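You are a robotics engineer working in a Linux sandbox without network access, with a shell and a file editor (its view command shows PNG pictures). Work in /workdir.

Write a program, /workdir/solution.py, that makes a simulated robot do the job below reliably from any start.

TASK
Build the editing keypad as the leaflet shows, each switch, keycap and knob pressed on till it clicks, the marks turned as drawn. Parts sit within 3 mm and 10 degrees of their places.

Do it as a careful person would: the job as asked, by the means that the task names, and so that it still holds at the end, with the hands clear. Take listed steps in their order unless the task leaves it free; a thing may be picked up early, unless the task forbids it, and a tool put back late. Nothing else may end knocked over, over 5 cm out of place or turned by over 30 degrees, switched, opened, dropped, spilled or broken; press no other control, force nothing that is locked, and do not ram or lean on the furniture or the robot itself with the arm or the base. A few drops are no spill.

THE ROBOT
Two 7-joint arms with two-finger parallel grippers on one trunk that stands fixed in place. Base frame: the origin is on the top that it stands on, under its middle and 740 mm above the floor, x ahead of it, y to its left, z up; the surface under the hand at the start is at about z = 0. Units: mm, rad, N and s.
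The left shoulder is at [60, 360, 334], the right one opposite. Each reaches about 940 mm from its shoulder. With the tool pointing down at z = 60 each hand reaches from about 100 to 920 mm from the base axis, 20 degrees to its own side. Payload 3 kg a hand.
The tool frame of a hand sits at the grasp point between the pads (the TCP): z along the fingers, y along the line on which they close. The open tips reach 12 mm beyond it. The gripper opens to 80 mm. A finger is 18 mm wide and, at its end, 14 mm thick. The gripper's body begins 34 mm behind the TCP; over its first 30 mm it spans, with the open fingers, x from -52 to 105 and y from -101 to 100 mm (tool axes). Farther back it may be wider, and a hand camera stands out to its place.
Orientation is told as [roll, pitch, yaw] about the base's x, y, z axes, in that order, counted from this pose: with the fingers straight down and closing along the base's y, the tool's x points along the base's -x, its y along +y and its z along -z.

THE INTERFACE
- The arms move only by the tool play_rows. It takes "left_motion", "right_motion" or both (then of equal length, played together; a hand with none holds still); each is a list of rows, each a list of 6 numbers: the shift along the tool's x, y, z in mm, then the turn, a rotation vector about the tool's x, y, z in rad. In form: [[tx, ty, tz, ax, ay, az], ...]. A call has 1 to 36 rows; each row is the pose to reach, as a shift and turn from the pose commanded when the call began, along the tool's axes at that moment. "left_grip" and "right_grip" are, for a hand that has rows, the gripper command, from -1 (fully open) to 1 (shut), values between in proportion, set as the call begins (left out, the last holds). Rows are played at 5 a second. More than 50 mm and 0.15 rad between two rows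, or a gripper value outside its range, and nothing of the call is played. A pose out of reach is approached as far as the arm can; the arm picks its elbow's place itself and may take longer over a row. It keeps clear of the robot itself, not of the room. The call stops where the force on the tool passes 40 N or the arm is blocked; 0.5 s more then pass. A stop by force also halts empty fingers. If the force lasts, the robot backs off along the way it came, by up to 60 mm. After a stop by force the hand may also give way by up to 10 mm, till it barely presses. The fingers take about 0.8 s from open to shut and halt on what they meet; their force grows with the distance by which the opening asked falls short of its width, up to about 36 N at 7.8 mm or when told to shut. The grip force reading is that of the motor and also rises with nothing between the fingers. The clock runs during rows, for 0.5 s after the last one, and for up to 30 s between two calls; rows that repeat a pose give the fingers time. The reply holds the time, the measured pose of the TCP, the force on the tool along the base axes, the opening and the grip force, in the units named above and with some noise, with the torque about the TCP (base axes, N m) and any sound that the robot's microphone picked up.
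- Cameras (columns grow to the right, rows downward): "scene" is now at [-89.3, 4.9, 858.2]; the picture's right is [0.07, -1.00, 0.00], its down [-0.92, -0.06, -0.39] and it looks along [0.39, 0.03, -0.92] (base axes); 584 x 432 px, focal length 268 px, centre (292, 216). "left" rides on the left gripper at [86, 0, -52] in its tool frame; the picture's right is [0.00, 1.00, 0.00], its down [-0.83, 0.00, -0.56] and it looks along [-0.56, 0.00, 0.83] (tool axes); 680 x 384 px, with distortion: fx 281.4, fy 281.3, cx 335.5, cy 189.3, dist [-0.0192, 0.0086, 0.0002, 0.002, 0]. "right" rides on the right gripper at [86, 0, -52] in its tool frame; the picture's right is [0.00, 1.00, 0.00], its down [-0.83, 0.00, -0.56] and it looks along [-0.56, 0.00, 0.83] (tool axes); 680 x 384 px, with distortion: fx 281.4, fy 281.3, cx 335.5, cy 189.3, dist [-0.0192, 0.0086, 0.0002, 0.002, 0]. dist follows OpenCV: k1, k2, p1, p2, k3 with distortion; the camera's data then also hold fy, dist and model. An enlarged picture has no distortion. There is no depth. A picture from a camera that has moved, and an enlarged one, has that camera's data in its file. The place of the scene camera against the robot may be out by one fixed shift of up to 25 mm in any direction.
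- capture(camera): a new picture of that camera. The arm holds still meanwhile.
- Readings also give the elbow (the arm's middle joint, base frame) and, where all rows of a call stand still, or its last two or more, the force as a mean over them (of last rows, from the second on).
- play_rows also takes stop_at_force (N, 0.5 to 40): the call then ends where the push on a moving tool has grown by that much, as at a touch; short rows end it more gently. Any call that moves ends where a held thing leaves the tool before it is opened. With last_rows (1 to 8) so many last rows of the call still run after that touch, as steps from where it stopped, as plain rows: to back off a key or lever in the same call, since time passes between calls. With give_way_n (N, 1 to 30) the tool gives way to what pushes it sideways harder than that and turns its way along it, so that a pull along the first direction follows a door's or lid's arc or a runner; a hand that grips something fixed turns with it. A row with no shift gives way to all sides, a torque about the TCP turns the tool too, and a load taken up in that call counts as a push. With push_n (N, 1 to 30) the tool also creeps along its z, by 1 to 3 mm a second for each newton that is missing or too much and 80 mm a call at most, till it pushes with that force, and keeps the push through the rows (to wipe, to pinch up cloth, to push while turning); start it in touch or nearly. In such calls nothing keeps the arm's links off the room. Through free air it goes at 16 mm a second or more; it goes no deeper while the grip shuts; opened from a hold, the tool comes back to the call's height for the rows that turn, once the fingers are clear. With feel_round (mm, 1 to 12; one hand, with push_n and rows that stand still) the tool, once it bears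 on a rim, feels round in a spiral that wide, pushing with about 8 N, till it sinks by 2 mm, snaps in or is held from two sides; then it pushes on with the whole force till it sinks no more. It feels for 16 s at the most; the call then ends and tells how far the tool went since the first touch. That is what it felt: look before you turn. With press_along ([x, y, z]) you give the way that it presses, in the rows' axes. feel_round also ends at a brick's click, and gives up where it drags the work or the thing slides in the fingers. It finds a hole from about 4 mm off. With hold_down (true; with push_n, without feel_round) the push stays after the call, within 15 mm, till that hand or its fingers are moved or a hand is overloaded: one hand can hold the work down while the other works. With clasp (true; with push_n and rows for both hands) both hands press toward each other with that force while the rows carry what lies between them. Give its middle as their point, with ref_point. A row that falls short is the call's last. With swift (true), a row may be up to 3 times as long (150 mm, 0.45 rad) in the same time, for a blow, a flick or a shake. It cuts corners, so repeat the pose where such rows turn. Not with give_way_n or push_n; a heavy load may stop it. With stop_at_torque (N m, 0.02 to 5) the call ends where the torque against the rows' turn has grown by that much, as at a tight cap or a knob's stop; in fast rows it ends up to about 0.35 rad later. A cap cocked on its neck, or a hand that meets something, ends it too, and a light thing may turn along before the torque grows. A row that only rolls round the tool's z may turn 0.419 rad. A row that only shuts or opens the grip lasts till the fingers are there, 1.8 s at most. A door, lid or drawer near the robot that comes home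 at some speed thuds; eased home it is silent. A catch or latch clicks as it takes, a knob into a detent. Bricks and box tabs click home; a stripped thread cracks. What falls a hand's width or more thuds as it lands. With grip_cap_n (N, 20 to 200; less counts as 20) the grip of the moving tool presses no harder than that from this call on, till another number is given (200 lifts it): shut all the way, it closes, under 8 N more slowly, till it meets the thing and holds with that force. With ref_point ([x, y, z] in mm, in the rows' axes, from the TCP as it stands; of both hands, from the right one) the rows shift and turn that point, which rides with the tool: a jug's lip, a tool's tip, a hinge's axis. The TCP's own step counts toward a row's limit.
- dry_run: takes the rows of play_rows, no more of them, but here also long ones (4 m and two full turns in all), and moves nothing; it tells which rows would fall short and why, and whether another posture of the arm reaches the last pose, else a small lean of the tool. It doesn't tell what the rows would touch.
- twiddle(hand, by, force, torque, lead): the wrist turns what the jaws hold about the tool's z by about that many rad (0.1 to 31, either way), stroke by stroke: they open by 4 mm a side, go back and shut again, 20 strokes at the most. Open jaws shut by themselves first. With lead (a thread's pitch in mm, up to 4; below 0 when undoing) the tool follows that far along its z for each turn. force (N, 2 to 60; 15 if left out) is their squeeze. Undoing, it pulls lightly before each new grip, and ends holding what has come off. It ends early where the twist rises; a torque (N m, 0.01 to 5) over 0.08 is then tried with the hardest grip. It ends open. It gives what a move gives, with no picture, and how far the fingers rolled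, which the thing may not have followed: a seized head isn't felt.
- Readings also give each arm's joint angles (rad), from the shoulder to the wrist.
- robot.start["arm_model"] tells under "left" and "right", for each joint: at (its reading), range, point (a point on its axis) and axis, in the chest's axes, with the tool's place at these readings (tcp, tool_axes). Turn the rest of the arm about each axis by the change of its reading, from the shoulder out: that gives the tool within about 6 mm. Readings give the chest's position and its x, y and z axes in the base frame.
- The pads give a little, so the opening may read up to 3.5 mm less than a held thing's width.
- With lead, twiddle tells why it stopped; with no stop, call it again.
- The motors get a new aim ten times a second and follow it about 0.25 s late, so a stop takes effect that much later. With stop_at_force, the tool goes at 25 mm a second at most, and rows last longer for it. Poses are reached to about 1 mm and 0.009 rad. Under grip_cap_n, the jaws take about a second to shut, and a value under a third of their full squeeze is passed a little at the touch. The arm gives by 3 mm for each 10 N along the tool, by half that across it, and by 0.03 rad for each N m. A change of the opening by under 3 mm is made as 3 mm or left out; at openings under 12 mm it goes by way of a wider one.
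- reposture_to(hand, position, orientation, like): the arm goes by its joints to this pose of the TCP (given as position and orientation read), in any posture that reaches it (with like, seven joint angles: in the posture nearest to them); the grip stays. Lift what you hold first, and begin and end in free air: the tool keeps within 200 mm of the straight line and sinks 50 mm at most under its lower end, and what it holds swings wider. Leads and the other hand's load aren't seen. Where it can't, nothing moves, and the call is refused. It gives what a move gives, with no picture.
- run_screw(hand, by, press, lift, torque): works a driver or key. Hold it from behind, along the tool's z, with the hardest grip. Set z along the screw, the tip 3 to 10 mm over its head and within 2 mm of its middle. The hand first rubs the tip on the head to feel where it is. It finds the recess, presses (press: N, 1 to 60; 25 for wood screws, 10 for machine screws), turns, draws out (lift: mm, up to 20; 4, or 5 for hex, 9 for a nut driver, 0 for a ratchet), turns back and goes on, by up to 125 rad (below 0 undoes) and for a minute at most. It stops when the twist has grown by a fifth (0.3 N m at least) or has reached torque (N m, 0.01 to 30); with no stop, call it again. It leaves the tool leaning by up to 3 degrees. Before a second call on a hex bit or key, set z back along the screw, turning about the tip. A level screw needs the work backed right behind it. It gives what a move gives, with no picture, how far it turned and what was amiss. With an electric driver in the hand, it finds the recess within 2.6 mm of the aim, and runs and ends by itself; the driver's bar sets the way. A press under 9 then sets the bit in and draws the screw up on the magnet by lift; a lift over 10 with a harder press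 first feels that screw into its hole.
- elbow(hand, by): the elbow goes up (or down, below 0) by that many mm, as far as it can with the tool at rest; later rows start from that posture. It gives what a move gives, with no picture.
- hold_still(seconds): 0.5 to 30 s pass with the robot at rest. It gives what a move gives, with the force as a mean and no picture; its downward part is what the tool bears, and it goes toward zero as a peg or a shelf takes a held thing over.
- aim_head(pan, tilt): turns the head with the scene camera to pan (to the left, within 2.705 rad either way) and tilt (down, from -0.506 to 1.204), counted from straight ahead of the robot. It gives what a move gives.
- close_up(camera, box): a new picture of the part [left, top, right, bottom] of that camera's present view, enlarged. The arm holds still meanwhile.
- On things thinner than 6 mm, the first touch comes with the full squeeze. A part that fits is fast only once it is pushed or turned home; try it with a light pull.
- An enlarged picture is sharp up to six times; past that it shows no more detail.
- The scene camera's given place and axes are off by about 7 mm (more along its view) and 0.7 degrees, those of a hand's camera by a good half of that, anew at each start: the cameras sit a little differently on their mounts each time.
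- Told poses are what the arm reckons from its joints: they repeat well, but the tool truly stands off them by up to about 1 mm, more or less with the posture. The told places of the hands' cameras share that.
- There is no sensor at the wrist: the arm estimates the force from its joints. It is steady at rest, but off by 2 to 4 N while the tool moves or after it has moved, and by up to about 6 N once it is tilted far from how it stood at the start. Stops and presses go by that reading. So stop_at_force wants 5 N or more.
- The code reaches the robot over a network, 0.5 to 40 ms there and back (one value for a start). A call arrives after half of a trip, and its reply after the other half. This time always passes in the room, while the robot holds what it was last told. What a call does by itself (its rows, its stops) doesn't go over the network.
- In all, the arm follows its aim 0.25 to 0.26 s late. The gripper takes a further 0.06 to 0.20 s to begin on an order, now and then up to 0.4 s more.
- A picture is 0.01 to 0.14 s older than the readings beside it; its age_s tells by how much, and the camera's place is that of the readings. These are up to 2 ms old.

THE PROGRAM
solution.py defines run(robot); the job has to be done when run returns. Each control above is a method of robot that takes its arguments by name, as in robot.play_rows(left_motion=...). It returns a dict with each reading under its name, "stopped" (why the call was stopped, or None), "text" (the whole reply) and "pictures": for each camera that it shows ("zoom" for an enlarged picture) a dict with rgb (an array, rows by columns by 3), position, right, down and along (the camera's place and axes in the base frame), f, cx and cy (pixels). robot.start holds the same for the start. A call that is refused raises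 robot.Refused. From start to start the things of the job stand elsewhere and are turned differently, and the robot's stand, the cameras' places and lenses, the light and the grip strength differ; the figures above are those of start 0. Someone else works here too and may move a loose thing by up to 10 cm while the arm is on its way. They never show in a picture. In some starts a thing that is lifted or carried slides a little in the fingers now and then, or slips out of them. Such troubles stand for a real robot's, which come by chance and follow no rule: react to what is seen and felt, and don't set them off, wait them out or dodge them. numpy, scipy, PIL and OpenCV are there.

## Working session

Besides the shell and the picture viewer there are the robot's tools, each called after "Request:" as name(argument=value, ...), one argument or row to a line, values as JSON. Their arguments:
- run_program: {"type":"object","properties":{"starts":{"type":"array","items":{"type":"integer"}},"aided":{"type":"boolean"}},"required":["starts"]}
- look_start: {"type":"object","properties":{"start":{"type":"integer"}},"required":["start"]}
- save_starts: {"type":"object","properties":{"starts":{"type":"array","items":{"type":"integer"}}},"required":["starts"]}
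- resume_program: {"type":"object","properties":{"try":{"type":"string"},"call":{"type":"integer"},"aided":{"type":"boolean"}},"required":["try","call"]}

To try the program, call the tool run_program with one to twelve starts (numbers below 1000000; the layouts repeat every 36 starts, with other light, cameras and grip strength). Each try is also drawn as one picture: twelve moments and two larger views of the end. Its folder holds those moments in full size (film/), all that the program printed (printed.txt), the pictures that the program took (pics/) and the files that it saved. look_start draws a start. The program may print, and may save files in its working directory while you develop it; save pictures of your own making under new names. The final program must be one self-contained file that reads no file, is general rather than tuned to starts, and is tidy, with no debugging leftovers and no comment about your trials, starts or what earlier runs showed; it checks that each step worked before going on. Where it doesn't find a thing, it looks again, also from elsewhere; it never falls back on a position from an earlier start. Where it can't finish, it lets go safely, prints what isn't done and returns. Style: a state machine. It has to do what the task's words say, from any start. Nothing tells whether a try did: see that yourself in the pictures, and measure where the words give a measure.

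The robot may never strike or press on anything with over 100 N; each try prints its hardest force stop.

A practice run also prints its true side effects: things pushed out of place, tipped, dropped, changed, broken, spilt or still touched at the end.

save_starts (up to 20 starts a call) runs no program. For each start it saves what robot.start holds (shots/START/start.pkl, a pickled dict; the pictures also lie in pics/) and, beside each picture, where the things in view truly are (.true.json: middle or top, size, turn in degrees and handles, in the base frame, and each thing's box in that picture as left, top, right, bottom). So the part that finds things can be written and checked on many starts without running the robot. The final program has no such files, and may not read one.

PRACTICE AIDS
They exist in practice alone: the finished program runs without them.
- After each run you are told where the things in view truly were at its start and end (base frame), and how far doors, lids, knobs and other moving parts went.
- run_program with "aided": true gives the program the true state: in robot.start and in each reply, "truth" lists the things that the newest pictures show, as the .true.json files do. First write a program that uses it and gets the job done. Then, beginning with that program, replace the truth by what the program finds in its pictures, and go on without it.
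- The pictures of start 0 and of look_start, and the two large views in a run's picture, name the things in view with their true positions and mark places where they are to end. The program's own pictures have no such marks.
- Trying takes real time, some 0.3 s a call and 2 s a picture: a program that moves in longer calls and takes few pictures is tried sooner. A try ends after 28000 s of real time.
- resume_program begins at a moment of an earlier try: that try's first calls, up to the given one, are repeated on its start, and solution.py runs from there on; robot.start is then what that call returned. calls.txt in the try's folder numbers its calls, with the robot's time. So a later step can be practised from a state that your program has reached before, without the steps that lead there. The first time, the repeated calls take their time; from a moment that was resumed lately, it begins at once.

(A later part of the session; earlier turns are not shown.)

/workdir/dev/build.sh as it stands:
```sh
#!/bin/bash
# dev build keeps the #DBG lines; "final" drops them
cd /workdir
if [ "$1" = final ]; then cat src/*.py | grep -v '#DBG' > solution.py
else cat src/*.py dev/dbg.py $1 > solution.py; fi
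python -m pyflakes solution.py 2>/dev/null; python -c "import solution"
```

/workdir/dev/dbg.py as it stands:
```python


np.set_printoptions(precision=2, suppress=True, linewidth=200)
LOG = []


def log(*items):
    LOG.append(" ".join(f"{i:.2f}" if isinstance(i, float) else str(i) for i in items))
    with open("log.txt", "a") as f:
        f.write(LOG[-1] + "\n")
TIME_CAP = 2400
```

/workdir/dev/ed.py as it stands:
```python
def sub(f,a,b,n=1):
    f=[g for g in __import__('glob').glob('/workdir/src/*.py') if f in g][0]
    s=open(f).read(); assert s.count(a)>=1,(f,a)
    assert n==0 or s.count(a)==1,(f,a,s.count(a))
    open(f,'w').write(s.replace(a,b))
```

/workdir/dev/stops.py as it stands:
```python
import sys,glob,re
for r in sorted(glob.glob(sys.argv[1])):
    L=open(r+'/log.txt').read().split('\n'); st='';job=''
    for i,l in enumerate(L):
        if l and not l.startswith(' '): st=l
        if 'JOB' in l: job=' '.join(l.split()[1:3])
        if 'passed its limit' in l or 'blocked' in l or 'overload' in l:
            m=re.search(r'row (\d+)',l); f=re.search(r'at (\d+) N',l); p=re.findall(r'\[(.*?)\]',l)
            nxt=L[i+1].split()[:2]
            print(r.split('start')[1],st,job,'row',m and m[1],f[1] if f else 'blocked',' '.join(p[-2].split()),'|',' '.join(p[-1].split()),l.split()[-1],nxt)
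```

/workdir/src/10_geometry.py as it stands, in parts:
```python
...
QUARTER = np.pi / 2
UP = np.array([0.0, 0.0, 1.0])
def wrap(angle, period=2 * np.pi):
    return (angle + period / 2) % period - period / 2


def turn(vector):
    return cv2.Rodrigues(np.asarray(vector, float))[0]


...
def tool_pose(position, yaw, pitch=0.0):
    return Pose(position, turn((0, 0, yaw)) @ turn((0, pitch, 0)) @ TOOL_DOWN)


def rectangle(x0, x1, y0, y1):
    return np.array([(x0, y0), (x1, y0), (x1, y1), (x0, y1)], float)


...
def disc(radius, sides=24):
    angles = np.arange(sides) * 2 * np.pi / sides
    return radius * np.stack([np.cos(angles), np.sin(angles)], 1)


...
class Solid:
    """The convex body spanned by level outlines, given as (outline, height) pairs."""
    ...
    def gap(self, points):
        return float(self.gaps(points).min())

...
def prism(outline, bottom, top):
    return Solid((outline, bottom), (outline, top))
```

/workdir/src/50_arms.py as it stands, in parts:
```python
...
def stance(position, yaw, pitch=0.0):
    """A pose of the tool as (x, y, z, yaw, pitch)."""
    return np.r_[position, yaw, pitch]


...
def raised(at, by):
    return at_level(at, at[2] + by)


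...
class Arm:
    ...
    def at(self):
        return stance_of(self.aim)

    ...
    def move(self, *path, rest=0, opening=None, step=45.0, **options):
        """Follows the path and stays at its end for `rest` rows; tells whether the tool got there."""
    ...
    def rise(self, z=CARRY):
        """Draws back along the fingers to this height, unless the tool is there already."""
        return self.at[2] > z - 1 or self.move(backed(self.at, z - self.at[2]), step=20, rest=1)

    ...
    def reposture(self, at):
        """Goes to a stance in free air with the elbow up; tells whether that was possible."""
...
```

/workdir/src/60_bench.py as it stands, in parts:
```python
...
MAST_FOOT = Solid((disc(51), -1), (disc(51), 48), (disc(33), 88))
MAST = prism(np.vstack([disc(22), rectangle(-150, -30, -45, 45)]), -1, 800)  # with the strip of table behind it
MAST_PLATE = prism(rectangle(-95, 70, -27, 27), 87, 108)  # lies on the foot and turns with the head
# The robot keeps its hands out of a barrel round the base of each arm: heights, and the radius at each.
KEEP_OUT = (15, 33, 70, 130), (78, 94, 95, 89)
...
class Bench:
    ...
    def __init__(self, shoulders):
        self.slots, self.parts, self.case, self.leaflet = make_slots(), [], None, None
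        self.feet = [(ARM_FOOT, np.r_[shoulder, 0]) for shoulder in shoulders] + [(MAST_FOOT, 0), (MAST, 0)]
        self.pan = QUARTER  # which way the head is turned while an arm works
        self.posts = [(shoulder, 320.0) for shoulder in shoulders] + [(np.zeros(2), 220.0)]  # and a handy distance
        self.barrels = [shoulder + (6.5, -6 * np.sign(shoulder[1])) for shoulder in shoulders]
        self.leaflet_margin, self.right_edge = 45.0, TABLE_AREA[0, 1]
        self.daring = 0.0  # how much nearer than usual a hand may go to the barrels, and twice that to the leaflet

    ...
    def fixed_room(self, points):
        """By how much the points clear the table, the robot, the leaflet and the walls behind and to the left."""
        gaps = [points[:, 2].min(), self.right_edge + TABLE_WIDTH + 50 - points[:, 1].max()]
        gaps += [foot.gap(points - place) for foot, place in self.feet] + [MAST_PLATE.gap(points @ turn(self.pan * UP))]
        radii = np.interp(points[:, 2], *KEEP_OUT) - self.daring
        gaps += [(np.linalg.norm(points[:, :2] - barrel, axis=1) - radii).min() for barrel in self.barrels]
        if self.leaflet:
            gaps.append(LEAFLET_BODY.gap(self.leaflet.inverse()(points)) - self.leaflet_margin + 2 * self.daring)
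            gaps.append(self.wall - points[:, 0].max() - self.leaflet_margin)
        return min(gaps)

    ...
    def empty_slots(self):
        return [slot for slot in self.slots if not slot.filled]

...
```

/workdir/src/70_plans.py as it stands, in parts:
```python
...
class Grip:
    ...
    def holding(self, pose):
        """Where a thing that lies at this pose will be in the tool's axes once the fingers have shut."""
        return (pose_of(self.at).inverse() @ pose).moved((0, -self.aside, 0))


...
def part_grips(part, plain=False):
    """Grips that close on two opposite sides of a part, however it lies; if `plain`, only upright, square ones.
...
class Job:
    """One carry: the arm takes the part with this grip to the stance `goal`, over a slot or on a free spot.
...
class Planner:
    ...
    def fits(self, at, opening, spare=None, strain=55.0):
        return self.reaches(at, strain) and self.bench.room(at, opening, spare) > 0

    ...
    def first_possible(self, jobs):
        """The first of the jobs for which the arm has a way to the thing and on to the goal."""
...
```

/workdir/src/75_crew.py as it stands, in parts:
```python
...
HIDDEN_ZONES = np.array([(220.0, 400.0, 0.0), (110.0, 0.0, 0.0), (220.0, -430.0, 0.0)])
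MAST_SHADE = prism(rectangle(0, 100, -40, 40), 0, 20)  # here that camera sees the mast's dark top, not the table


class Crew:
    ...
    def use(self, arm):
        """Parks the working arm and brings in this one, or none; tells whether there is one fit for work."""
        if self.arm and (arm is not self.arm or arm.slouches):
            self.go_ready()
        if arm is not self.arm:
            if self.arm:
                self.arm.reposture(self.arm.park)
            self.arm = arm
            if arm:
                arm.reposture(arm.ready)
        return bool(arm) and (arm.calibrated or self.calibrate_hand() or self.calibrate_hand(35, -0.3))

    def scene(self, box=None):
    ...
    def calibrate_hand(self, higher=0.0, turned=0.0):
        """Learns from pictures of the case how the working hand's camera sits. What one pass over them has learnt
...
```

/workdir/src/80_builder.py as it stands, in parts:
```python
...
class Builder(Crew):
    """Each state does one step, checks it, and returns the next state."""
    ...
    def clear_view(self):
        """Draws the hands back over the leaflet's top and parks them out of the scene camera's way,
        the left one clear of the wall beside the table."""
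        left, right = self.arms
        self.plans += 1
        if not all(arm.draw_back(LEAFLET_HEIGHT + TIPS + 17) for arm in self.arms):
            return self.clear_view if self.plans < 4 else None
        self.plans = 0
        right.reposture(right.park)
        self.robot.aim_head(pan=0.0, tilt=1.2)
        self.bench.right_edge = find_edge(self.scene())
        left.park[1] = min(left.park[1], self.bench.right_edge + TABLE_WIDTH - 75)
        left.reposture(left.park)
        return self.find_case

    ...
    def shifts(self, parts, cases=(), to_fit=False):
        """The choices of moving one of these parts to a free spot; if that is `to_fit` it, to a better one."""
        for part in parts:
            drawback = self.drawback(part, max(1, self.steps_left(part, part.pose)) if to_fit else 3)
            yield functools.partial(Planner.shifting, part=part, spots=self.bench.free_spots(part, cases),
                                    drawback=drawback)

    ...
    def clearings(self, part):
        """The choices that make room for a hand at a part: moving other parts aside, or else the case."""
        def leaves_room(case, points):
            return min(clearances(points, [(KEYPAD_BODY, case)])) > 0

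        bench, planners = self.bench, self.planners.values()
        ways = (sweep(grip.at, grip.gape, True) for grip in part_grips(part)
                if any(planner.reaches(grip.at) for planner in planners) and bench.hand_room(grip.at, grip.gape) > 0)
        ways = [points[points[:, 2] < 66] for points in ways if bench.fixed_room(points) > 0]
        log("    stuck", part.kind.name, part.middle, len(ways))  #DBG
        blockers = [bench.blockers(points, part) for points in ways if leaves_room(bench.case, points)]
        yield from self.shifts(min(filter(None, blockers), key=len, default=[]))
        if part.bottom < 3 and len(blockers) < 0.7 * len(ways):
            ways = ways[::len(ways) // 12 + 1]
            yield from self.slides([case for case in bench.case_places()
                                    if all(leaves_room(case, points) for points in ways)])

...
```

```bash
cd /workdir && python - <<'E'
import sys
sys.path.insert(0,'dev')
from ed import sub
sub('60_', '''MAST = prism(np.vstack([disc(22), rectangle(-150, -30, -45, 45)]), -1, 800)  # with the strip of table behind it
MAST_PLATE = prism(rectangle(-95, 70, -27, 27), 87, 108)  # lies on the foot and turns with the head
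''', '''# These turn with the head: a plate on the mast's foot that hangs over the table, and the mast itself.
MAST = [prism(rectangle(-95, 70, -27, 27), 87, 108), Solid((disc(20), 108), (disc(20) - (60, 0), 500))]
''')
sub('60_', ''' + [(MAST_FOOT, 0), (MAST, 0)]
        self.pan = QUARTER  # which way the head is turned while an arm works
''', ''' + [(MAST_FOOT, np.zeros(3))]
        self.pan = QUARTER  # how the head is turned while an arm works
''')
sub('60_', '''        gaps += [foot.gap(points - place) for foot, place in self.feet] + [MAST_PLATE.gap(points @ turn(self.pan * UP))]
''', '''        gaps += [foot.gap(points - place) for foot, place in self.feet]
        gaps += [solid.gap(points @ turn(self.pan * UP)) for solid in MAST]
''')
sub('75_', '''MAST_SHADE = prism(rectangle(0, 100, -40, 40), 0, 20)  # here that camera sees the mast's dark top, not the table
''', '''MAST_SHADE = prism(rectangle(-150, 100, -42, 42), 0, 20)  # here that camera sees the mast, not the table
TILT = 1.2  # of the head
''')
sub('75_', '''        """Parks the working arm and brings in this one, or none; tells whether there is one fit for work."""
''', '''        """Parks the working arm and brings in this one, or none; tells whether there is one fit for work.
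        The head faces the table only while no arm works."""
''')
sub('75_', '''            self.arm = arm
            if arm:
                arm.reposture(arm.ready)
        return bool(arm) and (arm.calibrated or self.calibrate_hand() or self.calibrate_hand(35, -0.3))
''', '''            if not (arm and self.arm):
                self.robot.aim_head(pan=self.bench.pan if arm else 0.0, tilt=TILT)
            self.arm = arm
            if arm:
                arm.reposture(arm.ready)
        return bool(arm) and (arm.calibrated or self.calibrate_hand() or self.calibrate_hand(35, -0.3))

    def work_with_head_at(self, pan):
        if pan != self.bench.pan:
            self.use(None)
            self.bench.pan = pan
''')
sub('80_', '''self.robot.aim_head(pan=0.0, tilt=1.2)''', '''self.robot.aim_head(pan=0.0, tilt=TILT)''')
sub('80_', '''        """The choices that make room for a hand at a part: moving other parts aside, or else the case."""
''', '''        """The choices that make room for a hand at a part: turning the mast's plate away from it,
        moving other parts aside, or else the case."""
''')
sub('80_', '''        bench, planners = self.bench, self.planners.values()
        ways = (sweep''', '''        bench, planners, (x, y, _) = self.bench, self.planners.values(), part.middle
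        if np.hypot(x, y) < 140:
            self.work_with_head_at(float(wrap(np.arctan2(y, x) + QUARTER, np.pi)))
            log("    head", bench.pan)  #DBG
            yield from self.shifts([part])
        ways = (sweep''')
sub('80_', '''        self.plans += 1
        if not bench.empty_slots():
''', '''        self.plans += 1
        self.work_with_head_at(QUARTER)
        if not bench.empty_slots():
''')
E
cat dev/x_drop.py; grep -n "feet\|MAST" src/*.py | cut -c1-170
```

```text
TIME_CAP = 2300


class Clumsy(Builder):
    def carry(self):
        arm, job = self.arm, self.job
        chance = {"switch": 0.22, "keycap": 0.25, "knob": 0.6}[job.part.kind.group]
        if job.slot and not job.tries and self.rng.random() < chance and self.quota[job.part.kind.group] > 0:
            self.quota[job.part.kind.group] -= 1
            arm.rise(hover(arm.at)[2])
            way = self.planner.way(job.goal)
            if way:
                trace = arm.trace(way, 10, 0.06)
                near = [k for k, at in enumerate(trace) if np.linalg.norm((at - job.goal)[:2]) < 70]
                k = self.rng.choice(near) if self.rng.random() < 0.65 else self.rng.integers(len(trace))
                k = max(0, k - 2)
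                if k: arm.move(*trace[:k:3], trace[k])
                arm.move(*trace[k:k + 5], opening=job.grip.opening + 6, step=15)
                log("    FORCED", arm.pose.p)
                arm.grip(0)
                return self.mishap
        return super().carry()


def run(robot):
    builder = Clumsy(robot)
    builder.rng = np.random.default_rng(int(robot.start["pictures"]["scene"]["rgb"].sum()))
    builder.quota = {"switch": 2, "keycap": 3, "knob": 2}
    builder.run()
src/60_bench.py:6:MAST_FOOT = Solid((disc(51), -1), (disc(51), 48), (disc(33), 88))
src/60_bench.py:8:MAST = [prism(rectangle(-95, 70, -27, 27), 87, 108), Solid((disc(20), 108), (disc(20) - (60, 0), 500))]
src/60_bench.py:26:        self.feet = [(ARM_FOOT, np.r_[shoulder, 0]) for shoulder in shoulders] + [(MAST_FOOT, np.zeros(3))]
src/60_bench.py:153:                      + [foot.gaps(at_height(points, 9) - place) > 5 for foot, place in self.feet], 0)
src/60_bench.py:158:        gaps += [foot.gap(points - place) for foot, place in self.feet]
src/60_bench.py:159:        gaps += [solid.gap(points @ turn(self.pan * UP)) for solid in MAST]
src/75_crew.py:11:MAST_SHADE = prism(rectangle(-150, 100, -42, 42), 0, 20)  # here that camera sees the mast, not the table
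src/75_crew.py:156:            view.screens = [(MAST_SHADE, Pose())]
```

```bash
cd /workdir && cat > dev/x_mast2.py <<'E'
TIME_CAP = 2600


class Planter(Builder):
    def choose(self):
        bench = self.bench
        while self.todo:
            group, angle = self.todo.pop()
            parts = sorted((p for p in bench.parts if p.kind.group == group and p.standing and np.hypot(*p.middle[:2]) > 150),
                           key=lambda p: np.linalg.norm(p.middle[:2] - (300, 0)))
            self.work_with_head_at(float(wrap(angle + QUARTER, np.pi)))
            for arm in (self.arms if angle < 0.3 else self.arms[::-1])[::1 if abs(angle) < 0.9 else -1]:
                planner = self.planners[arm]

                def jobs():
                    for part in parts[:4]:
                        for grip in part_grips(part):
                            if grip.at[4] == 0.85 and not grip.aside and grip.awkwardness < 1.2 and planner.fits(grip.at, grip.gape, part):
                                held = grip.holding(part.pose)
                                for r in (62, 65, 68, 72):
                                    tool = tool_pose((0, 0, 0), angle, 0.85)
                                    spot = r * np.array([np.cos(angle), np.sin(angle)])
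                                    goal = stance((*spot - (tool @ held)(part.kind.middle)[:2], grip.at[2]), angle, 0.85)
                                    if planner.fits(goal, grip.opening, part):
                                        yield Job(part, grip, goal)
                                        break
                if any(jobs()):
                    self.job = self.use(arm) and planner.first_possible(jobs())
                    if self.job:
                        log("  JOB", arm.side, self.job.part.kind.name, self.job.grip.at, "->", None, self.job.goal, len(self.job.way))
                        self.planting = True
                        return self.approach
            log("  CANNOT PLANT", group, angle)
        self.planting = False
        return Builder.choose(self)

    def set_down(self):
        if not self.planting:
            return Builder.set_down(self)
        arm, job = self.arm, self.job
        if self.rng.random() < 0.35:
            arm.move(raised(job.goal, 14), rest=1, step=10)
            arm.move(arm.at, rest=3, opening=job.grip.opening + 4)
            arm.rise()
        else:
            Builder.set_down(self)
        log("  PLANTED", job.part.kind.name, job.goal)
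        self.bench.parts = [p for p in self.bench.parts if p not in self.fresh]
        self.fresh, self.clue = [], (np.array([150.0, 0, 0]), False)
        return self.choose


def run(robot):
    builder = Planter(robot)
    builder.rng = np.random.default_rng(int(robot.start["pictures"]["scene"]["rgb"].sum()))
    angles = builder.rng.permutation([-1.0, 0.0, 1.0]) + builder.rng.uniform(-0.25, 0.25, 3) + builder.rng.uniform(-0.3, 0.3)
    builder.todo, builder.planting = list(zip(("switch", "keycap", "knob"), angles)), False
    builder.run()
E
dev/build.sh dev/x_mast2.py
```

```text
(no output)
```

Request:
run_program(
  starts=[446,437,441,442,443,447],
)

```text
start 446: the program ran to its end; ended at 981 s after 996 calls; force stops 1, the hardest at 40 N; side effects: none; picture: runs/049_start446/film.png
truly, at the start (base frame, mm): keypad case middle [340.0, 118.0, 19.0], turned -168.0 degrees; green keycap middle [426.0, -115.0, 5.0], turned -132.0 degrees; knurled knob middle [249.0, 246.0, 9.0], turned -17.0 degrees; knurled knob middle [366.0, -100.0, 9.0], turned -134.0 degrees; leaflet middle [576.0, 84.0, 133.0], turned -92.0 degrees
truly, at the end (base frame, mm): keypad case middle [341.0, 107.0, 19.0], turned -174.0 degrees; key switch middle [389.0, 91.0, 27.0], turned -85.0 degrees; white keycap middle [414.0, 94.0, 36.0], turned -175.0 degrees; key switch middle [410.0, 137.0, 27.0], turned 6.0 degrees; green keycap middle [389.0, 91.0, 36.0], turned -175.0 degrees; key switch middle [340.0, 86.0, 27.0], turned -175.0 degrees; yellow keycap middle [365.0, 89.0, 36.0], turned -175.0 degrees; key switch middle [414.0, 94.0, 27.0], turned -174.0 degrees; black keycap middle [340.0, 86.0, 36.0], turned 95.0 degrees; key switch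 middle [365.0, 89.0, 27.0], turned 6.0 degrees; purple keycap middle [315.0, 84.0, 36.0], turned -175.0 degrees; key switch middle [360.0, 132.0, 27.0], turned -174.0 degrees; red keycap middle [410.0, 137.0, 36.0], turned -174.0 degrees; key switch middle [385.0, 135.0, 27.0], turned 6.0 degrees; blue keycap middle [385.0, 135.0, 36.0], turned -174.0 degrees; key switch middle [335.0, 130.0, 27.0], turned -174.0 degrees
The keypad is built.

start 437: the program ran to its end; ended at 932 s after 937 calls; force stops 0; side effects: none; picture: runs/049_start437/film.png
truly, at the start (base frame, mm): keypad case middle [219.0, -44.0, 19.0], turned 162.0 degrees; white keycap middle [178.0, -257.0, 5.0], turned 110.0 degrees; yellow keycap middle [272.0, -327.0, 5.0], turned 39.0 degrees; black keycap middle [237.0, -178.0, 5.0], turned -126.0 degrees; purple keycap middle [130.0, -224.0, 5.0], turned -47.0 degrees; red keycap middle [330.0, -166.0, 5.0], turned 64.0 degrees; pink keycap middle [418.0, -301.0, 5.0], turned 24.0 degrees; orange keycap middle [254.0, 112.0, 5.0], turned -36.0 degrees; knurled knob middle [210.0, 340.0, 9.0], turned -19.0 degrees; knurled knob middle [314.0, 83.0, 9.0], turned 43.0 degrees; leaflet middle [572.0, 29.0, 133.0], turned -86.0 degrees
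truly, at the end (base frame, mm): keypad case middle [213.0, -44.0, 19.0], turned 162.0 degrees; key switch middle [251.0, -79.0, 27.0], turned -18.0 degrees; white keycap middle [275.0, -86.0, 36.0], turned 162.0 degrees; key switch middle [180.0, -55.0, 27.0], turned 162.0 degrees; green keycap middle [251.0, -79.0, 36.0], turned 162.0 degrees; key switch middle [265.0, -37.0, 27.0], turned 72.0 degrees; yellow keycap middle [227.0, -71.0, 36.0], turned -19.0 degrees; key switch middle [289.0, -45.0, 27.0], turned 162.0 degrees; black keycap middle [204.0, -63.0, 36.0], turned -108.0 degrees; key switch middle [227.0, -71.0, 27.0], turned 71.0 degrees; purple keycap middle [180.0, -55.0, 36.0], turned 162.0 degrees; key switch middle [217.0, -21.0, 27.0], turned -18.0 degrees; red keycap middle [289.0, -45.0, 36.0], turned 72.0 degrees; blue keycap middle [265.0, -37.0, 36.0], turned -108.0 degrees; key switch middle [275.0, -86.0, 27.0], turned -18.0 degrees; pink keycap middle [241.0, -29.0, 36.0], turned -18.0 degrees
The keypad is built.

start 441: the program ran to its end; ended at 852 s after 826 calls; force stops 2, the hardest at 40 N; side effects: none; picture: runs/049_start441/film.png
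truly, at the start (base frame, mm): keypad case middle [291.0, 54.0, 19.0], turned -96.0 degrees; green keycap middle [461.0, 59.0, 5.0], turned 10.0 degrees; key switch middle [375.0, 183.0, 8.0], turned -109.0 degrees; yellow keycap middle [391.0, 87.0, 5.0], turned -92.0 degrees; key switch middle [494.0, 282.0, 8.0], turned -1.0 degrees; key switch middle [408.0, 134.0, 8.0], turned -154.0 degrees; key switch middle [385.0, 233.0, 8.0], turned 159.0 degrees; pink keycap middle [503.0, -205.0, 5.0], turned -116.0 degrees; orange keycap middle [383.0, -118.0, 5.0], turned 93.0 degrees; knurled knob middle [242.0, 341.0, 9.0], turned -49.0 degrees; knurled knob middle [425.0, 179.0, 9.0], turned 120.0 degrees; leaflet middle [608.0, 36.0, 133.0], turned -90.0 degrees
truly, at the end (base frame, mm): keypad case middle [288.0, 55.0, 19.0], turned -96.0 degrees; key switch middle [265.0, 54.0, 27.0], turned 84.0 degrees; white keycap middle [317.0, 124.0, 36.0], turned -96.0 degrees; key switch middle [268.0, 79.0, 27.0], turned -96.0 degrees; green keycap middle [314.0, 99.0, 36.0], turned -97.0 degrees; key switch middle [317.0, 124.0, 27.0], turned -96.0 degrees; yellow keycap middle [311.0, 74.0, 36.0], turned -96.0 degrees; key switch middle [306.0, 24.0, 27.0], turned -6.0 degrees; black keycap middle [309.0, 49.0, 36.0], turned 84.0 degrees; key switch middle [270.0, 104.0, 27.0], turned 84.0 degrees; purple keycap middle [306.0, 24.0, 36.0], turned -96.0 degrees; key switch middle [273.0, 129.0, 27.0], turned 174.0 degrees; red keycap middle [273.0, 129.0, 36.0], turned -6.0 degrees; key switch middle [314.0, 99.0, 27.0], turned 84.0 degrees; blue keycap middle [270.0, 104.0, 36.0], turned -6.0 degrees; key switch middle [309.0, 49.0, 27.0], turned 174.0 degrees
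The keypad is built.

start 442: the program ran to its end; ended at 947 s after 888 calls; force stops 1, the hardest at 40 N; side effects: none; picture: runs/049_start442/film.png
truly, at the start (base frame, mm): keypad case middle [280.0, 90.0, 19.0], turned -90.0 degrees; key switch middle [428.0, 40.0, 8.0], turned 36.0 degrees; key switch middle [479.0, 271.0, 8.0], turned -101.0 degrees; knurled knob middle [250.0, -79.0, 9.0], turned -174.0 degrees; knurled knob middle [455.0, -128.0, 9.0], turned -19.0 degrees; leaflet middle [590.0, 1.0, 133.0], turned -91.0 degrees
truly, at the end (base frame, mm): keypad case middle [290.0, 63.0, 19.0], turned -91.0 degrees; key switch middle [311.0, 85.0, 27.0], turned 89.0 degrees; white keycap middle [312.0, 135.0, 36.0], turned -91.0 degrees; key switch middle [310.0, 35.0, 27.0], turned 89.0 degrees; green keycap middle [311.0, 110.0, 36.0], turned -91.0 degrees; key switch middle [267.0, 85.0, 27.0], turned 89.0 degrees; yellow keycap middle [311.0, 85.0, 36.0], turned 89.0 degrees; key switch middle [267.0, 60.0, 27.0], turned 90.0 degrees; black keycap middle [311.0, 60.0, 36.0], turned 179.0 degrees; key switch middle [312.0, 135.0, 27.0], turned 90.0 degrees; purple keycap middle [310.0, 35.0, 36.0], turned -91.0 degrees; key switch middle [268.0, 135.0, 27.0], turned 179.0 degrees; red keycap middle [268.0, 135.0, 36.0], turned 89.0 degrees; key switch middle [311.0, 110.0, 27.0], turned 89.0 degrees; blue keycap middle [267.0, 110.0, 36.0], turned -1.0 degrees; key switch middle [267.0, 110.0, 27.0], turned -1.0 degrees
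The keypad is built.

start 443: the program ran to its end; ended at 988 s after 973 calls; force stops 1, the hardest at 40 N; side effects: none; picture: runs/049_start443/film.png
truly, at the start (base frame, mm): keypad case middle [188.0, -76.0, 19.0], turned 88.0 degrees; white keycap middle [450.0, -158.0, 5.0], turned -7.0 degrees; green keycap middle [268.0, 86.0, 5.0], turned 46.0 degrees; yellow keycap middle [427.0, 22.0, 5.0], turned -109.0 degrees; key switch middle [110.0, 213.0, 8.0], turned 9.0 degrees; black keycap middle [397.0, -220.0, 5.0], turned 111.0 degrees; purple keycap middle [363.0, -117.0, 5.0], turned 170.0 degrees; red keycap middle [506.0, -221.0, 5.0], turned 162.0 degrees; key switch middle [150.0, 266.0, 8.0], turned 24.0 degrees; blue keycap middle [416.0, -259.0, 5.0], turned -108.0 degrees; pink keycap middle [463.0, -93.0, 5.0], turned -20.0 degrees; orange keycap middle [73.0, -183.0, 5.0], turned -59.0 degrees; knurled knob middle [382.0, -12.0, 9.0], turned -120.0 degrees; knurled knob middle [240.0, -260.0, 9.0], turned -4.0 degrees; leaflet middle [606.0, 27.0, 133.0], turned -90.0 degrees
truly, at the end (base frame, mm): keypad case middle [190.0, -83.0, 19.0], turned 89.0 degrees; key switch middle [167.0, -130.0, 27.0], turned 179.0 degrees; white keycap middle [167.0, -155.0, 36.0], turned 89.0 degrees; key switch middle [212.0, -106.0, 27.0], turned 89.0 degrees; green keycap middle [167.0, -130.0, 36.0], turned 89.0 degrees; key switch middle [213.0, -81.0, 27.0], turned 179.0 degrees; yellow keycap middle [168.0, -105.0, 36.0], turned -91.0 degrees; key switch middle [211.0, -156.0, 27.0], turned -2.0 degrees; black keycap middle [169.0, -80.0, 36.0], turned 89.0 degrees; key switch middle [168.0, -105.0, 27.0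], turned -1.0 degrees; purple keycap middle [169.0, -55.0, 36.0], turned 88.0 degrees; key switch middle [169.0, -55.0, 27.0], turned -92.0 degrees; red keycap middle [211.0, -156.0, 36.0], turned 178.0 degrees; key switch middle [211.0, -131.0, 27.0], turned -1.0 degrees; blue keycap middle [211.0, -131.0, 36.0], turned -91.0 degrees; key switch middle [169.0, -80.0, 27.0], turned -1.0 degrees
The keypad is built.

start 447: the program ran to its end; ended at 1244 s after 1098 calls; force stops 0; side effects: none; picture: runs/049_start447/film.png
truly, at the start (base frame, mm): keypad case middle [302.0, 64.0, 19.0], turned -105.0 degrees; white keycap middle [396.0, -256.0, 5.0], turned 31.0 degrees; green keycap middle [109.0, -50.0, 5.0], turned -80.0 degrees; yellow keycap middle [212.0, -169.0, 5.0], turned -57.0 degrees; black keycap middle [161.0, -85.0, 5.0], turned 158.0 degrees; key switch middle [328.0, 330.0, 8.0], turned -34.0 degrees; purple keycap middle [232.0, -249.0, 5.0], turned 30.0 degrees; red keycap middle [417.0, -150.0, 5.0], turned 160.0 degrees; blue keycap middle [196.0, 48.0, 5.0], turned 115.0 degrees; pink keycap middle [171.0, -268.0, 5.0], turned 55.0 degrees; key switch middle [319.0, 253.0, 8.0], turned -99.0 degrees; orange keycap middle [305.0, -231.0, 5.0], turned -117.0 degrees; knurled knob middle [441.0, 280.0, 9.0], turned -120.0 degrees; knurled knob middle [252.0, -80.0, 9.0], turned -136.0 degrees; leaflet middle [547.0, 36.0, 133.0], turned -88.0 degrees
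truly, at the end (base frame, mm): keypad case middle [296.0, 61.0, 19.0], turned -105.0 degrees; key switch middle [279.0, 89.0, 27.0], turned -15.0 degrees; white keycap middle [335.0, 125.0, 36.0], turned -105.0 degrees; key switch middle [293.0, 137.0, 27.0], turned 165.0 degrees; green keycap middle [328.0, 101.0, 36.0], turned -105.0 degrees; key switch middle [328.0, 101.0, 27.0], turned -15.0 degrees; yellow keycap middle [322.0, 77.0, 36.0], turned -105.0 degrees; key switch middle [273.0, 64.0, 27.0], turned -105.0 degrees; black keycap middle [315.0, 53.0, 36.0], turned 165.0 degrees; key switch middle [315.0, 53.0, 27.0], turned -15.0 degrees; purple keycap middle [309.0, 29.0, 36.0], turned -105.0 degrees; key switch middle [309.0, 29.0, 27.0], turned -15.0 degrees; red keycap middle [293.0, 137.0, 36.0], turned 75.0 degrees; key switch middle [286.0, 113.0, 27.0], turned -105.0 degrees; blue keycap middle [286.0, 113.0, 36.0], turned 74.0 degrees; key switch middle [322.0, 77.0, 27.0], turned 75.0 degrees
The keypad is built.
```

```bash
cd /workdir; ls runs | tail -20; grep -h "PLANTED\|CANNOT PLANT\|head \|doubtful \['" runs/049_*/log.txt | head -60; python dev/stops.py 'runs/049_*'
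```

```text
046_start407
046_start408
046_start409
046_start410
046_start411
047_start412
047_start413
047_start414
047_start415
047_start416
047_start417
047_start418
047_start419
048_start410
049_start437
049_start441
049_start442
049_start443
049_start446
049_start447
  CANNOT PLANT knob -1.25
  CANNOT PLANT keycap -0.42
  CANNOT PLANT switch 0.51
  PLANTED knob [ 63.45 -23.23  15.81  -0.35   0.85]
  CANNOT PLANT keycap 1.02
  CANNOT PLANT switch -1.06
  PLANTED knob [ 46.36 -49.15  15.81  -0.81   0.85]
  PLANTED green keycap [67.13  5.57 15.81  0.08  0.85]
  CANNOT PLANT switch 1.43
  CANNOT PLANT knob -1.26
  CANNOT PLANT keycap -0.11
  CANNOT PLANT switch 0.56
  PLANTED knob [67.2   7.   15.81  0.1   0.85]
  CANNOT PLANT keycap 1.25
  PLANTED switch [ 53.53 -39.7   15.81  -0.64   0.85]
  PLANTED knob [64.93 18.71 15.81  0.28  0.85]
  PLANTED black keycap [43.81 51.16 15.81  0.86  0.85]
  PLANTED switch [ 40.59 -52.86  15.81  -0.92   0.85]
441 press 239.90 right switch row 9 40 314.1 75.6 37. | -0.7 -0.7 1. 14.40 ['circle', '2.07']
441 set_down 456.60 right switch row 1 40 378.6 201.5 15.3 | 0.3 -0.4 1. 19.80 ['set', 'down']
442 press 343.80 right switch row 9 40 307.3 58.1 36.4 | 0.2 0.9 0.7 14.60 ['circle', '3.05']
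443 press 317.10 left switch row 4 40 167.8 -51.7 36.2 | 0.8 -1. 1.6 14.40 ['circle', '3.81']
446 press 384.90 left switch row 9 40 367.2 89.1 36.5 | 0.7 -0.7 -1.7 14.20 ['circle', '3.37']
```

```bash
cd /workdir; wc -l src/*.py; cat dev/build.sh; cat dev/x_mast2.py
```

```text
   137 src/10_geometry.py
   118 src/20_kit.py
   176 src/30_vision.py
   250 src/40_finding.py
    92 src/45_fallen.py
   284 src/50_arms.py
   240 src/60_bench.py
   254 src/70_plans.py
   228 src/75_crew.py
   477 src/80_builder.py
  2256 total
#!/bin/bash
# dev build keeps the #DBG lines; "final" drops them
cd /workdir
if [ "$1" = final ]; then cat src/*.py | grep -v '#DBG' > solution.py
else cat src/*.py dev/dbg.py $1 > solution.py; fi
python -m pyflakes solution.py 2>/dev/null; python -c "import solution"
TIME_CAP = 2600


class Planter(Builder):
    def choose(self):
        bench = self.bench
        while self.todo:
            group, angle = self.todo.pop()
            parts = sorted((p for p in bench.parts if p.kind.group == group and p.standing and np.hypot(*p.middle[:2]) > 150),
                           key=lambda p: np.linalg.norm(p.middle[:2] - (300, 0)))
            self.work_with_head_at(float(wrap(angle + QUARTER, np.pi)))
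            for arm in (self.arms if angle < 0.3 else self.arms[::-1])[::1 if abs(angle) < 0.9 else -1]:
                planner = self.planners[arm]

                def jobs():
                    for part in parts[:4]:
                        for grip in part_grips(part):
                            if grip.at[4] == 0.85 and not grip.aside and grip.awkwardness < 1.2 and planner.fits(grip.at, grip.gape, part):
                                held = grip.holding(part.pose)
                                for r in (62, 65, 68, 72):
                                    tool = tool_pose((0, 0, 0), angle, 0.85)
                                    spot = r * np.array([np.cos(angle), np.sin(angle)])
                                    goal = stance((*spot - (tool @ held)(part.kind.middle)[:2], grip.at[2]), angle, 0.85)
                                    if planner.fits(goal, grip.opening, part):
                                        yield Job(part, grip, goal)
                                        break
                if any(jobs()):
                    self.job = self.use(arm) and planner.first_possible(jobs())
                    if self.job:
                        log("  JOB", arm.side, self.job.part.kind.name, self.job.grip.at, "->", None, self.job.goal, len(self.job.way))
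                        self.planting = True
                        return self.approach
            log("  CANNOT PLANT", group, angle)
        self.planting = False
        return Builder.choose(self)

    def set_down(self):
        if not self.planting:
            return Builder.set_down(self)
        arm, job = self.arm, self.job
        if self.rng.random() < 0.35:
            arm.move(raised(job.goal, 14), rest=1, step=10)
            arm.move(arm.at, rest=3, opening=job.grip.opening + 4)
            arm.rise()
        else:
            Builder.set_down(self)
        log("  PLANTED", job.part.kind.name, job.goal)
        self.bench.parts = [p for p in self.bench.parts if p not in self.fresh]
        self.fresh, self.clue = [], (np.array([150.0, 0, 0]), False)
        return self.choose


def run(robot):
    builder = Planter(robot)
    builder.rng = np.random.default_rng(int(robot.start["pictures"]["scene"]["rgb"].sum()))
    angles = builder.rng.permutation([-1.0, 0.0, 1.0]) + builder.rng.uniform(-0.25, 0.25, 3) + builder.rng.uniform(-0.3, 0.3)
    builder.todo, builder.planting = list(zip(("switch", "keycap", "knob"), angles)), False
    builder.run()
```

```bash
cd /workdir; for r in 437 446 447 442; do echo == $r; grep -n "PLANTED\|JOB\|doubt\|DROP\|lost" runs/049_start$r/log.txt | cut -c1-140 | head -50 | awk 'NR<=8 || /PLANTED|doubt/' ; cat runs/049_start$r/printed.txt | tail -3; ls runs/049_start$r/pics | tail -4; done
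```

```text
== 437
66:  JOB left switch [359.6  122.58  15.8    0.02   0.  ] -> switch 1 [281.77 -86.89  37.65   5.97   0.  ] 1
84:    doubtful []
86:  JOB left switch [309.11 125.87  15.8   -0.68   0.  ] -> switch 2 [256.94 -79.19  40.3    5.97   0.  ] 1
107:    doubtful []
109:  JOB left switch [251.28  66.25  15.8   -0.96   0.  ] -> switch 3 [232.99 -71.5   40.34   5.97   0.  ] 1
128:    doubtful []
130:  JOB left switch [381.55  -9.72  15.8    0.4    0.  ] -> switch 4 [209.73 -64.01  40.25   5.97   0.  ] 1
149:    doubtful []
170:    doubtful []
210:    doubtful []
231:    doubtful []
256:    doubtful []
288:    doubtful []
323:    doubtful []
343:    doubtful []
363:    doubtful []
383:    doubtful []
403:    doubtful []
423:    doubtful []
447:    doubtful []
518:    doubtful []
567:    doubtful []
587:    doubtful []
634:    doubtful []
The keypad is built.
988_scene.json
988_scene.png
989_zoom.json
989_zoom.png
== 446
63:  JOB left knob [ 367.35 -102.44   15.81   -1.57    0.85] -> None [67.2   7.   15.81  0.1   0.85] 3
71:  PLANTED knob [67.2   7.   15.81  0.1   0.85]
74:  JOB left switch [316.84 -32.02  15.81  -1.02   0.85] -> None [ 53.53 -39.7   15.81  -0.64   0.85] 3
82:  PLANTED switch [ 53.53 -39.7   15.81  -0.64   0.85]
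90:  JOB left switch [373.12 262.58  15.8    0.     0.  ] -> switch 1 [415.23 112.22  40.47   0.21   0.  ] 1
123:  JOB left switch [410.08 136.65  39.3   -2.93   0.  ] -> None [415.02 113.17  39.3   -2.93   0.  ] 1
151:    doubtful []
153:  JOB left switch [326.86 241.47  15.8    2.83   0.  ] -> switch 2 [392.52  90.71  40.5   -3.05   0.  ] 1
175:    doubtful []
199:    doubtful []
246:    doubtful []
279:    doubtful []
301:    doubtful []
321:    doubtful []
362:    doubtful []
423:    doubtful []
443:    doubtful []
463:    doubtful []
483:    doubtful []
507:    doubtful []
527:    doubtful []
547:    doubtful []
567:    doubtful []
590:    doubtful []
620:    doubtful []
639:    doubtful []
674:    doubtful []
689:    doubtful []
The keypad is built.
990_zoom.json
990_zoom.png
999_zoom.json
999_zoom.png
== 447
62:  JOB left knob [251.46 -83.29  15.81  -1.57   0.85] -> None [64.93 18.71 15.81  0.28  0.85] 1
72:  PLANTED knob [64.93 18.71 15.81  0.28  0.85]
74:  JOB right black keycap [160.76 -86.    15.81   1.2    0.85] -> None [43.81 51.16 15.81  0.86  0.85] 3
84:  PLANTED black keycap [43.81 51.16 15.81  0.86  0.85]
86:  JOB left switch [160.32 165.98  15.81  -1.37   0.85] -> None [ 40.59 -52.86  15.81  -0.92   0.85] 3
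94:  PLANTED switch [ 40.59 -52.86  15.81  -0.92   0.85]
107:  JOB left switch [319.29 251.96  15.8   -1.73   0.  ] -> switch 1 [340.46 127.54  40.74  -1.83   0.  ] 1
127:    doubtful []
179:    doubtful []
200:    doubtful []
222:    doubtful []
245:    doubtful []
280:    doubtful []
312:    doubtful []
346:    doubtful []
390:    doubtful []
410:    doubtful []
430:    doubtful []
450:    doubtful []
470:    doubtful []
490:    doubtful []
520:    doubtful []
552:    doubtful []
584:    doubtful []
The keypad is built.
976_zoom.json
976_zoom.png
990_zoom.json
990_zoom.png
== 442
63:  JOB left knob [250.62 -80.33  15.81  -1.57   0.85] -> None [ 46.36 -49.15  15.81  -0.81   0.85] 3
71:  PLANTED knob [ 46.36 -49.15  15.81  -0.81   0.85]
73:  JOB left green keycap [318.51 -74.85  15.81  -0.59   0.85] -> None [67.13  5.57 15.81  0.08  0.85] 3
81:  PLANTED green keycap [67.13  5.57 15.81  0.08  0.85]
94:  JOB right switch [242.41 222.06  15.8    1.14   0.  ] -> switch 1 [308.43 133.25  40.74   1.57   0.  ] 1
115:    doubtful []
117:  JOB right switch [321.63 344.57  15.8    1.41   0.  ] -> switch 2 [308.58 107.85  40.01   1.57   0.  ] 1
138:    doubtful []
161:    doubtful []
185:    doubtful []
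207:    doubtful []
230:    doubtful []
254:    doubtful []
276:    doubtful []
310:    doubtful []
330:    doubtful []
350:    doubtful []
370:    doubtful []
390:    doubtful []
410:    doubtful []
430:    doubtful []
450:    doubtful []
469:    doubtful []
504:    doubtful []
557:    doubtful []
592:    doubtful []
607:    doubtful []
The keypad is built.
940_scene.json
940_scene.png
941_zoom.json
941_zoom.png
```

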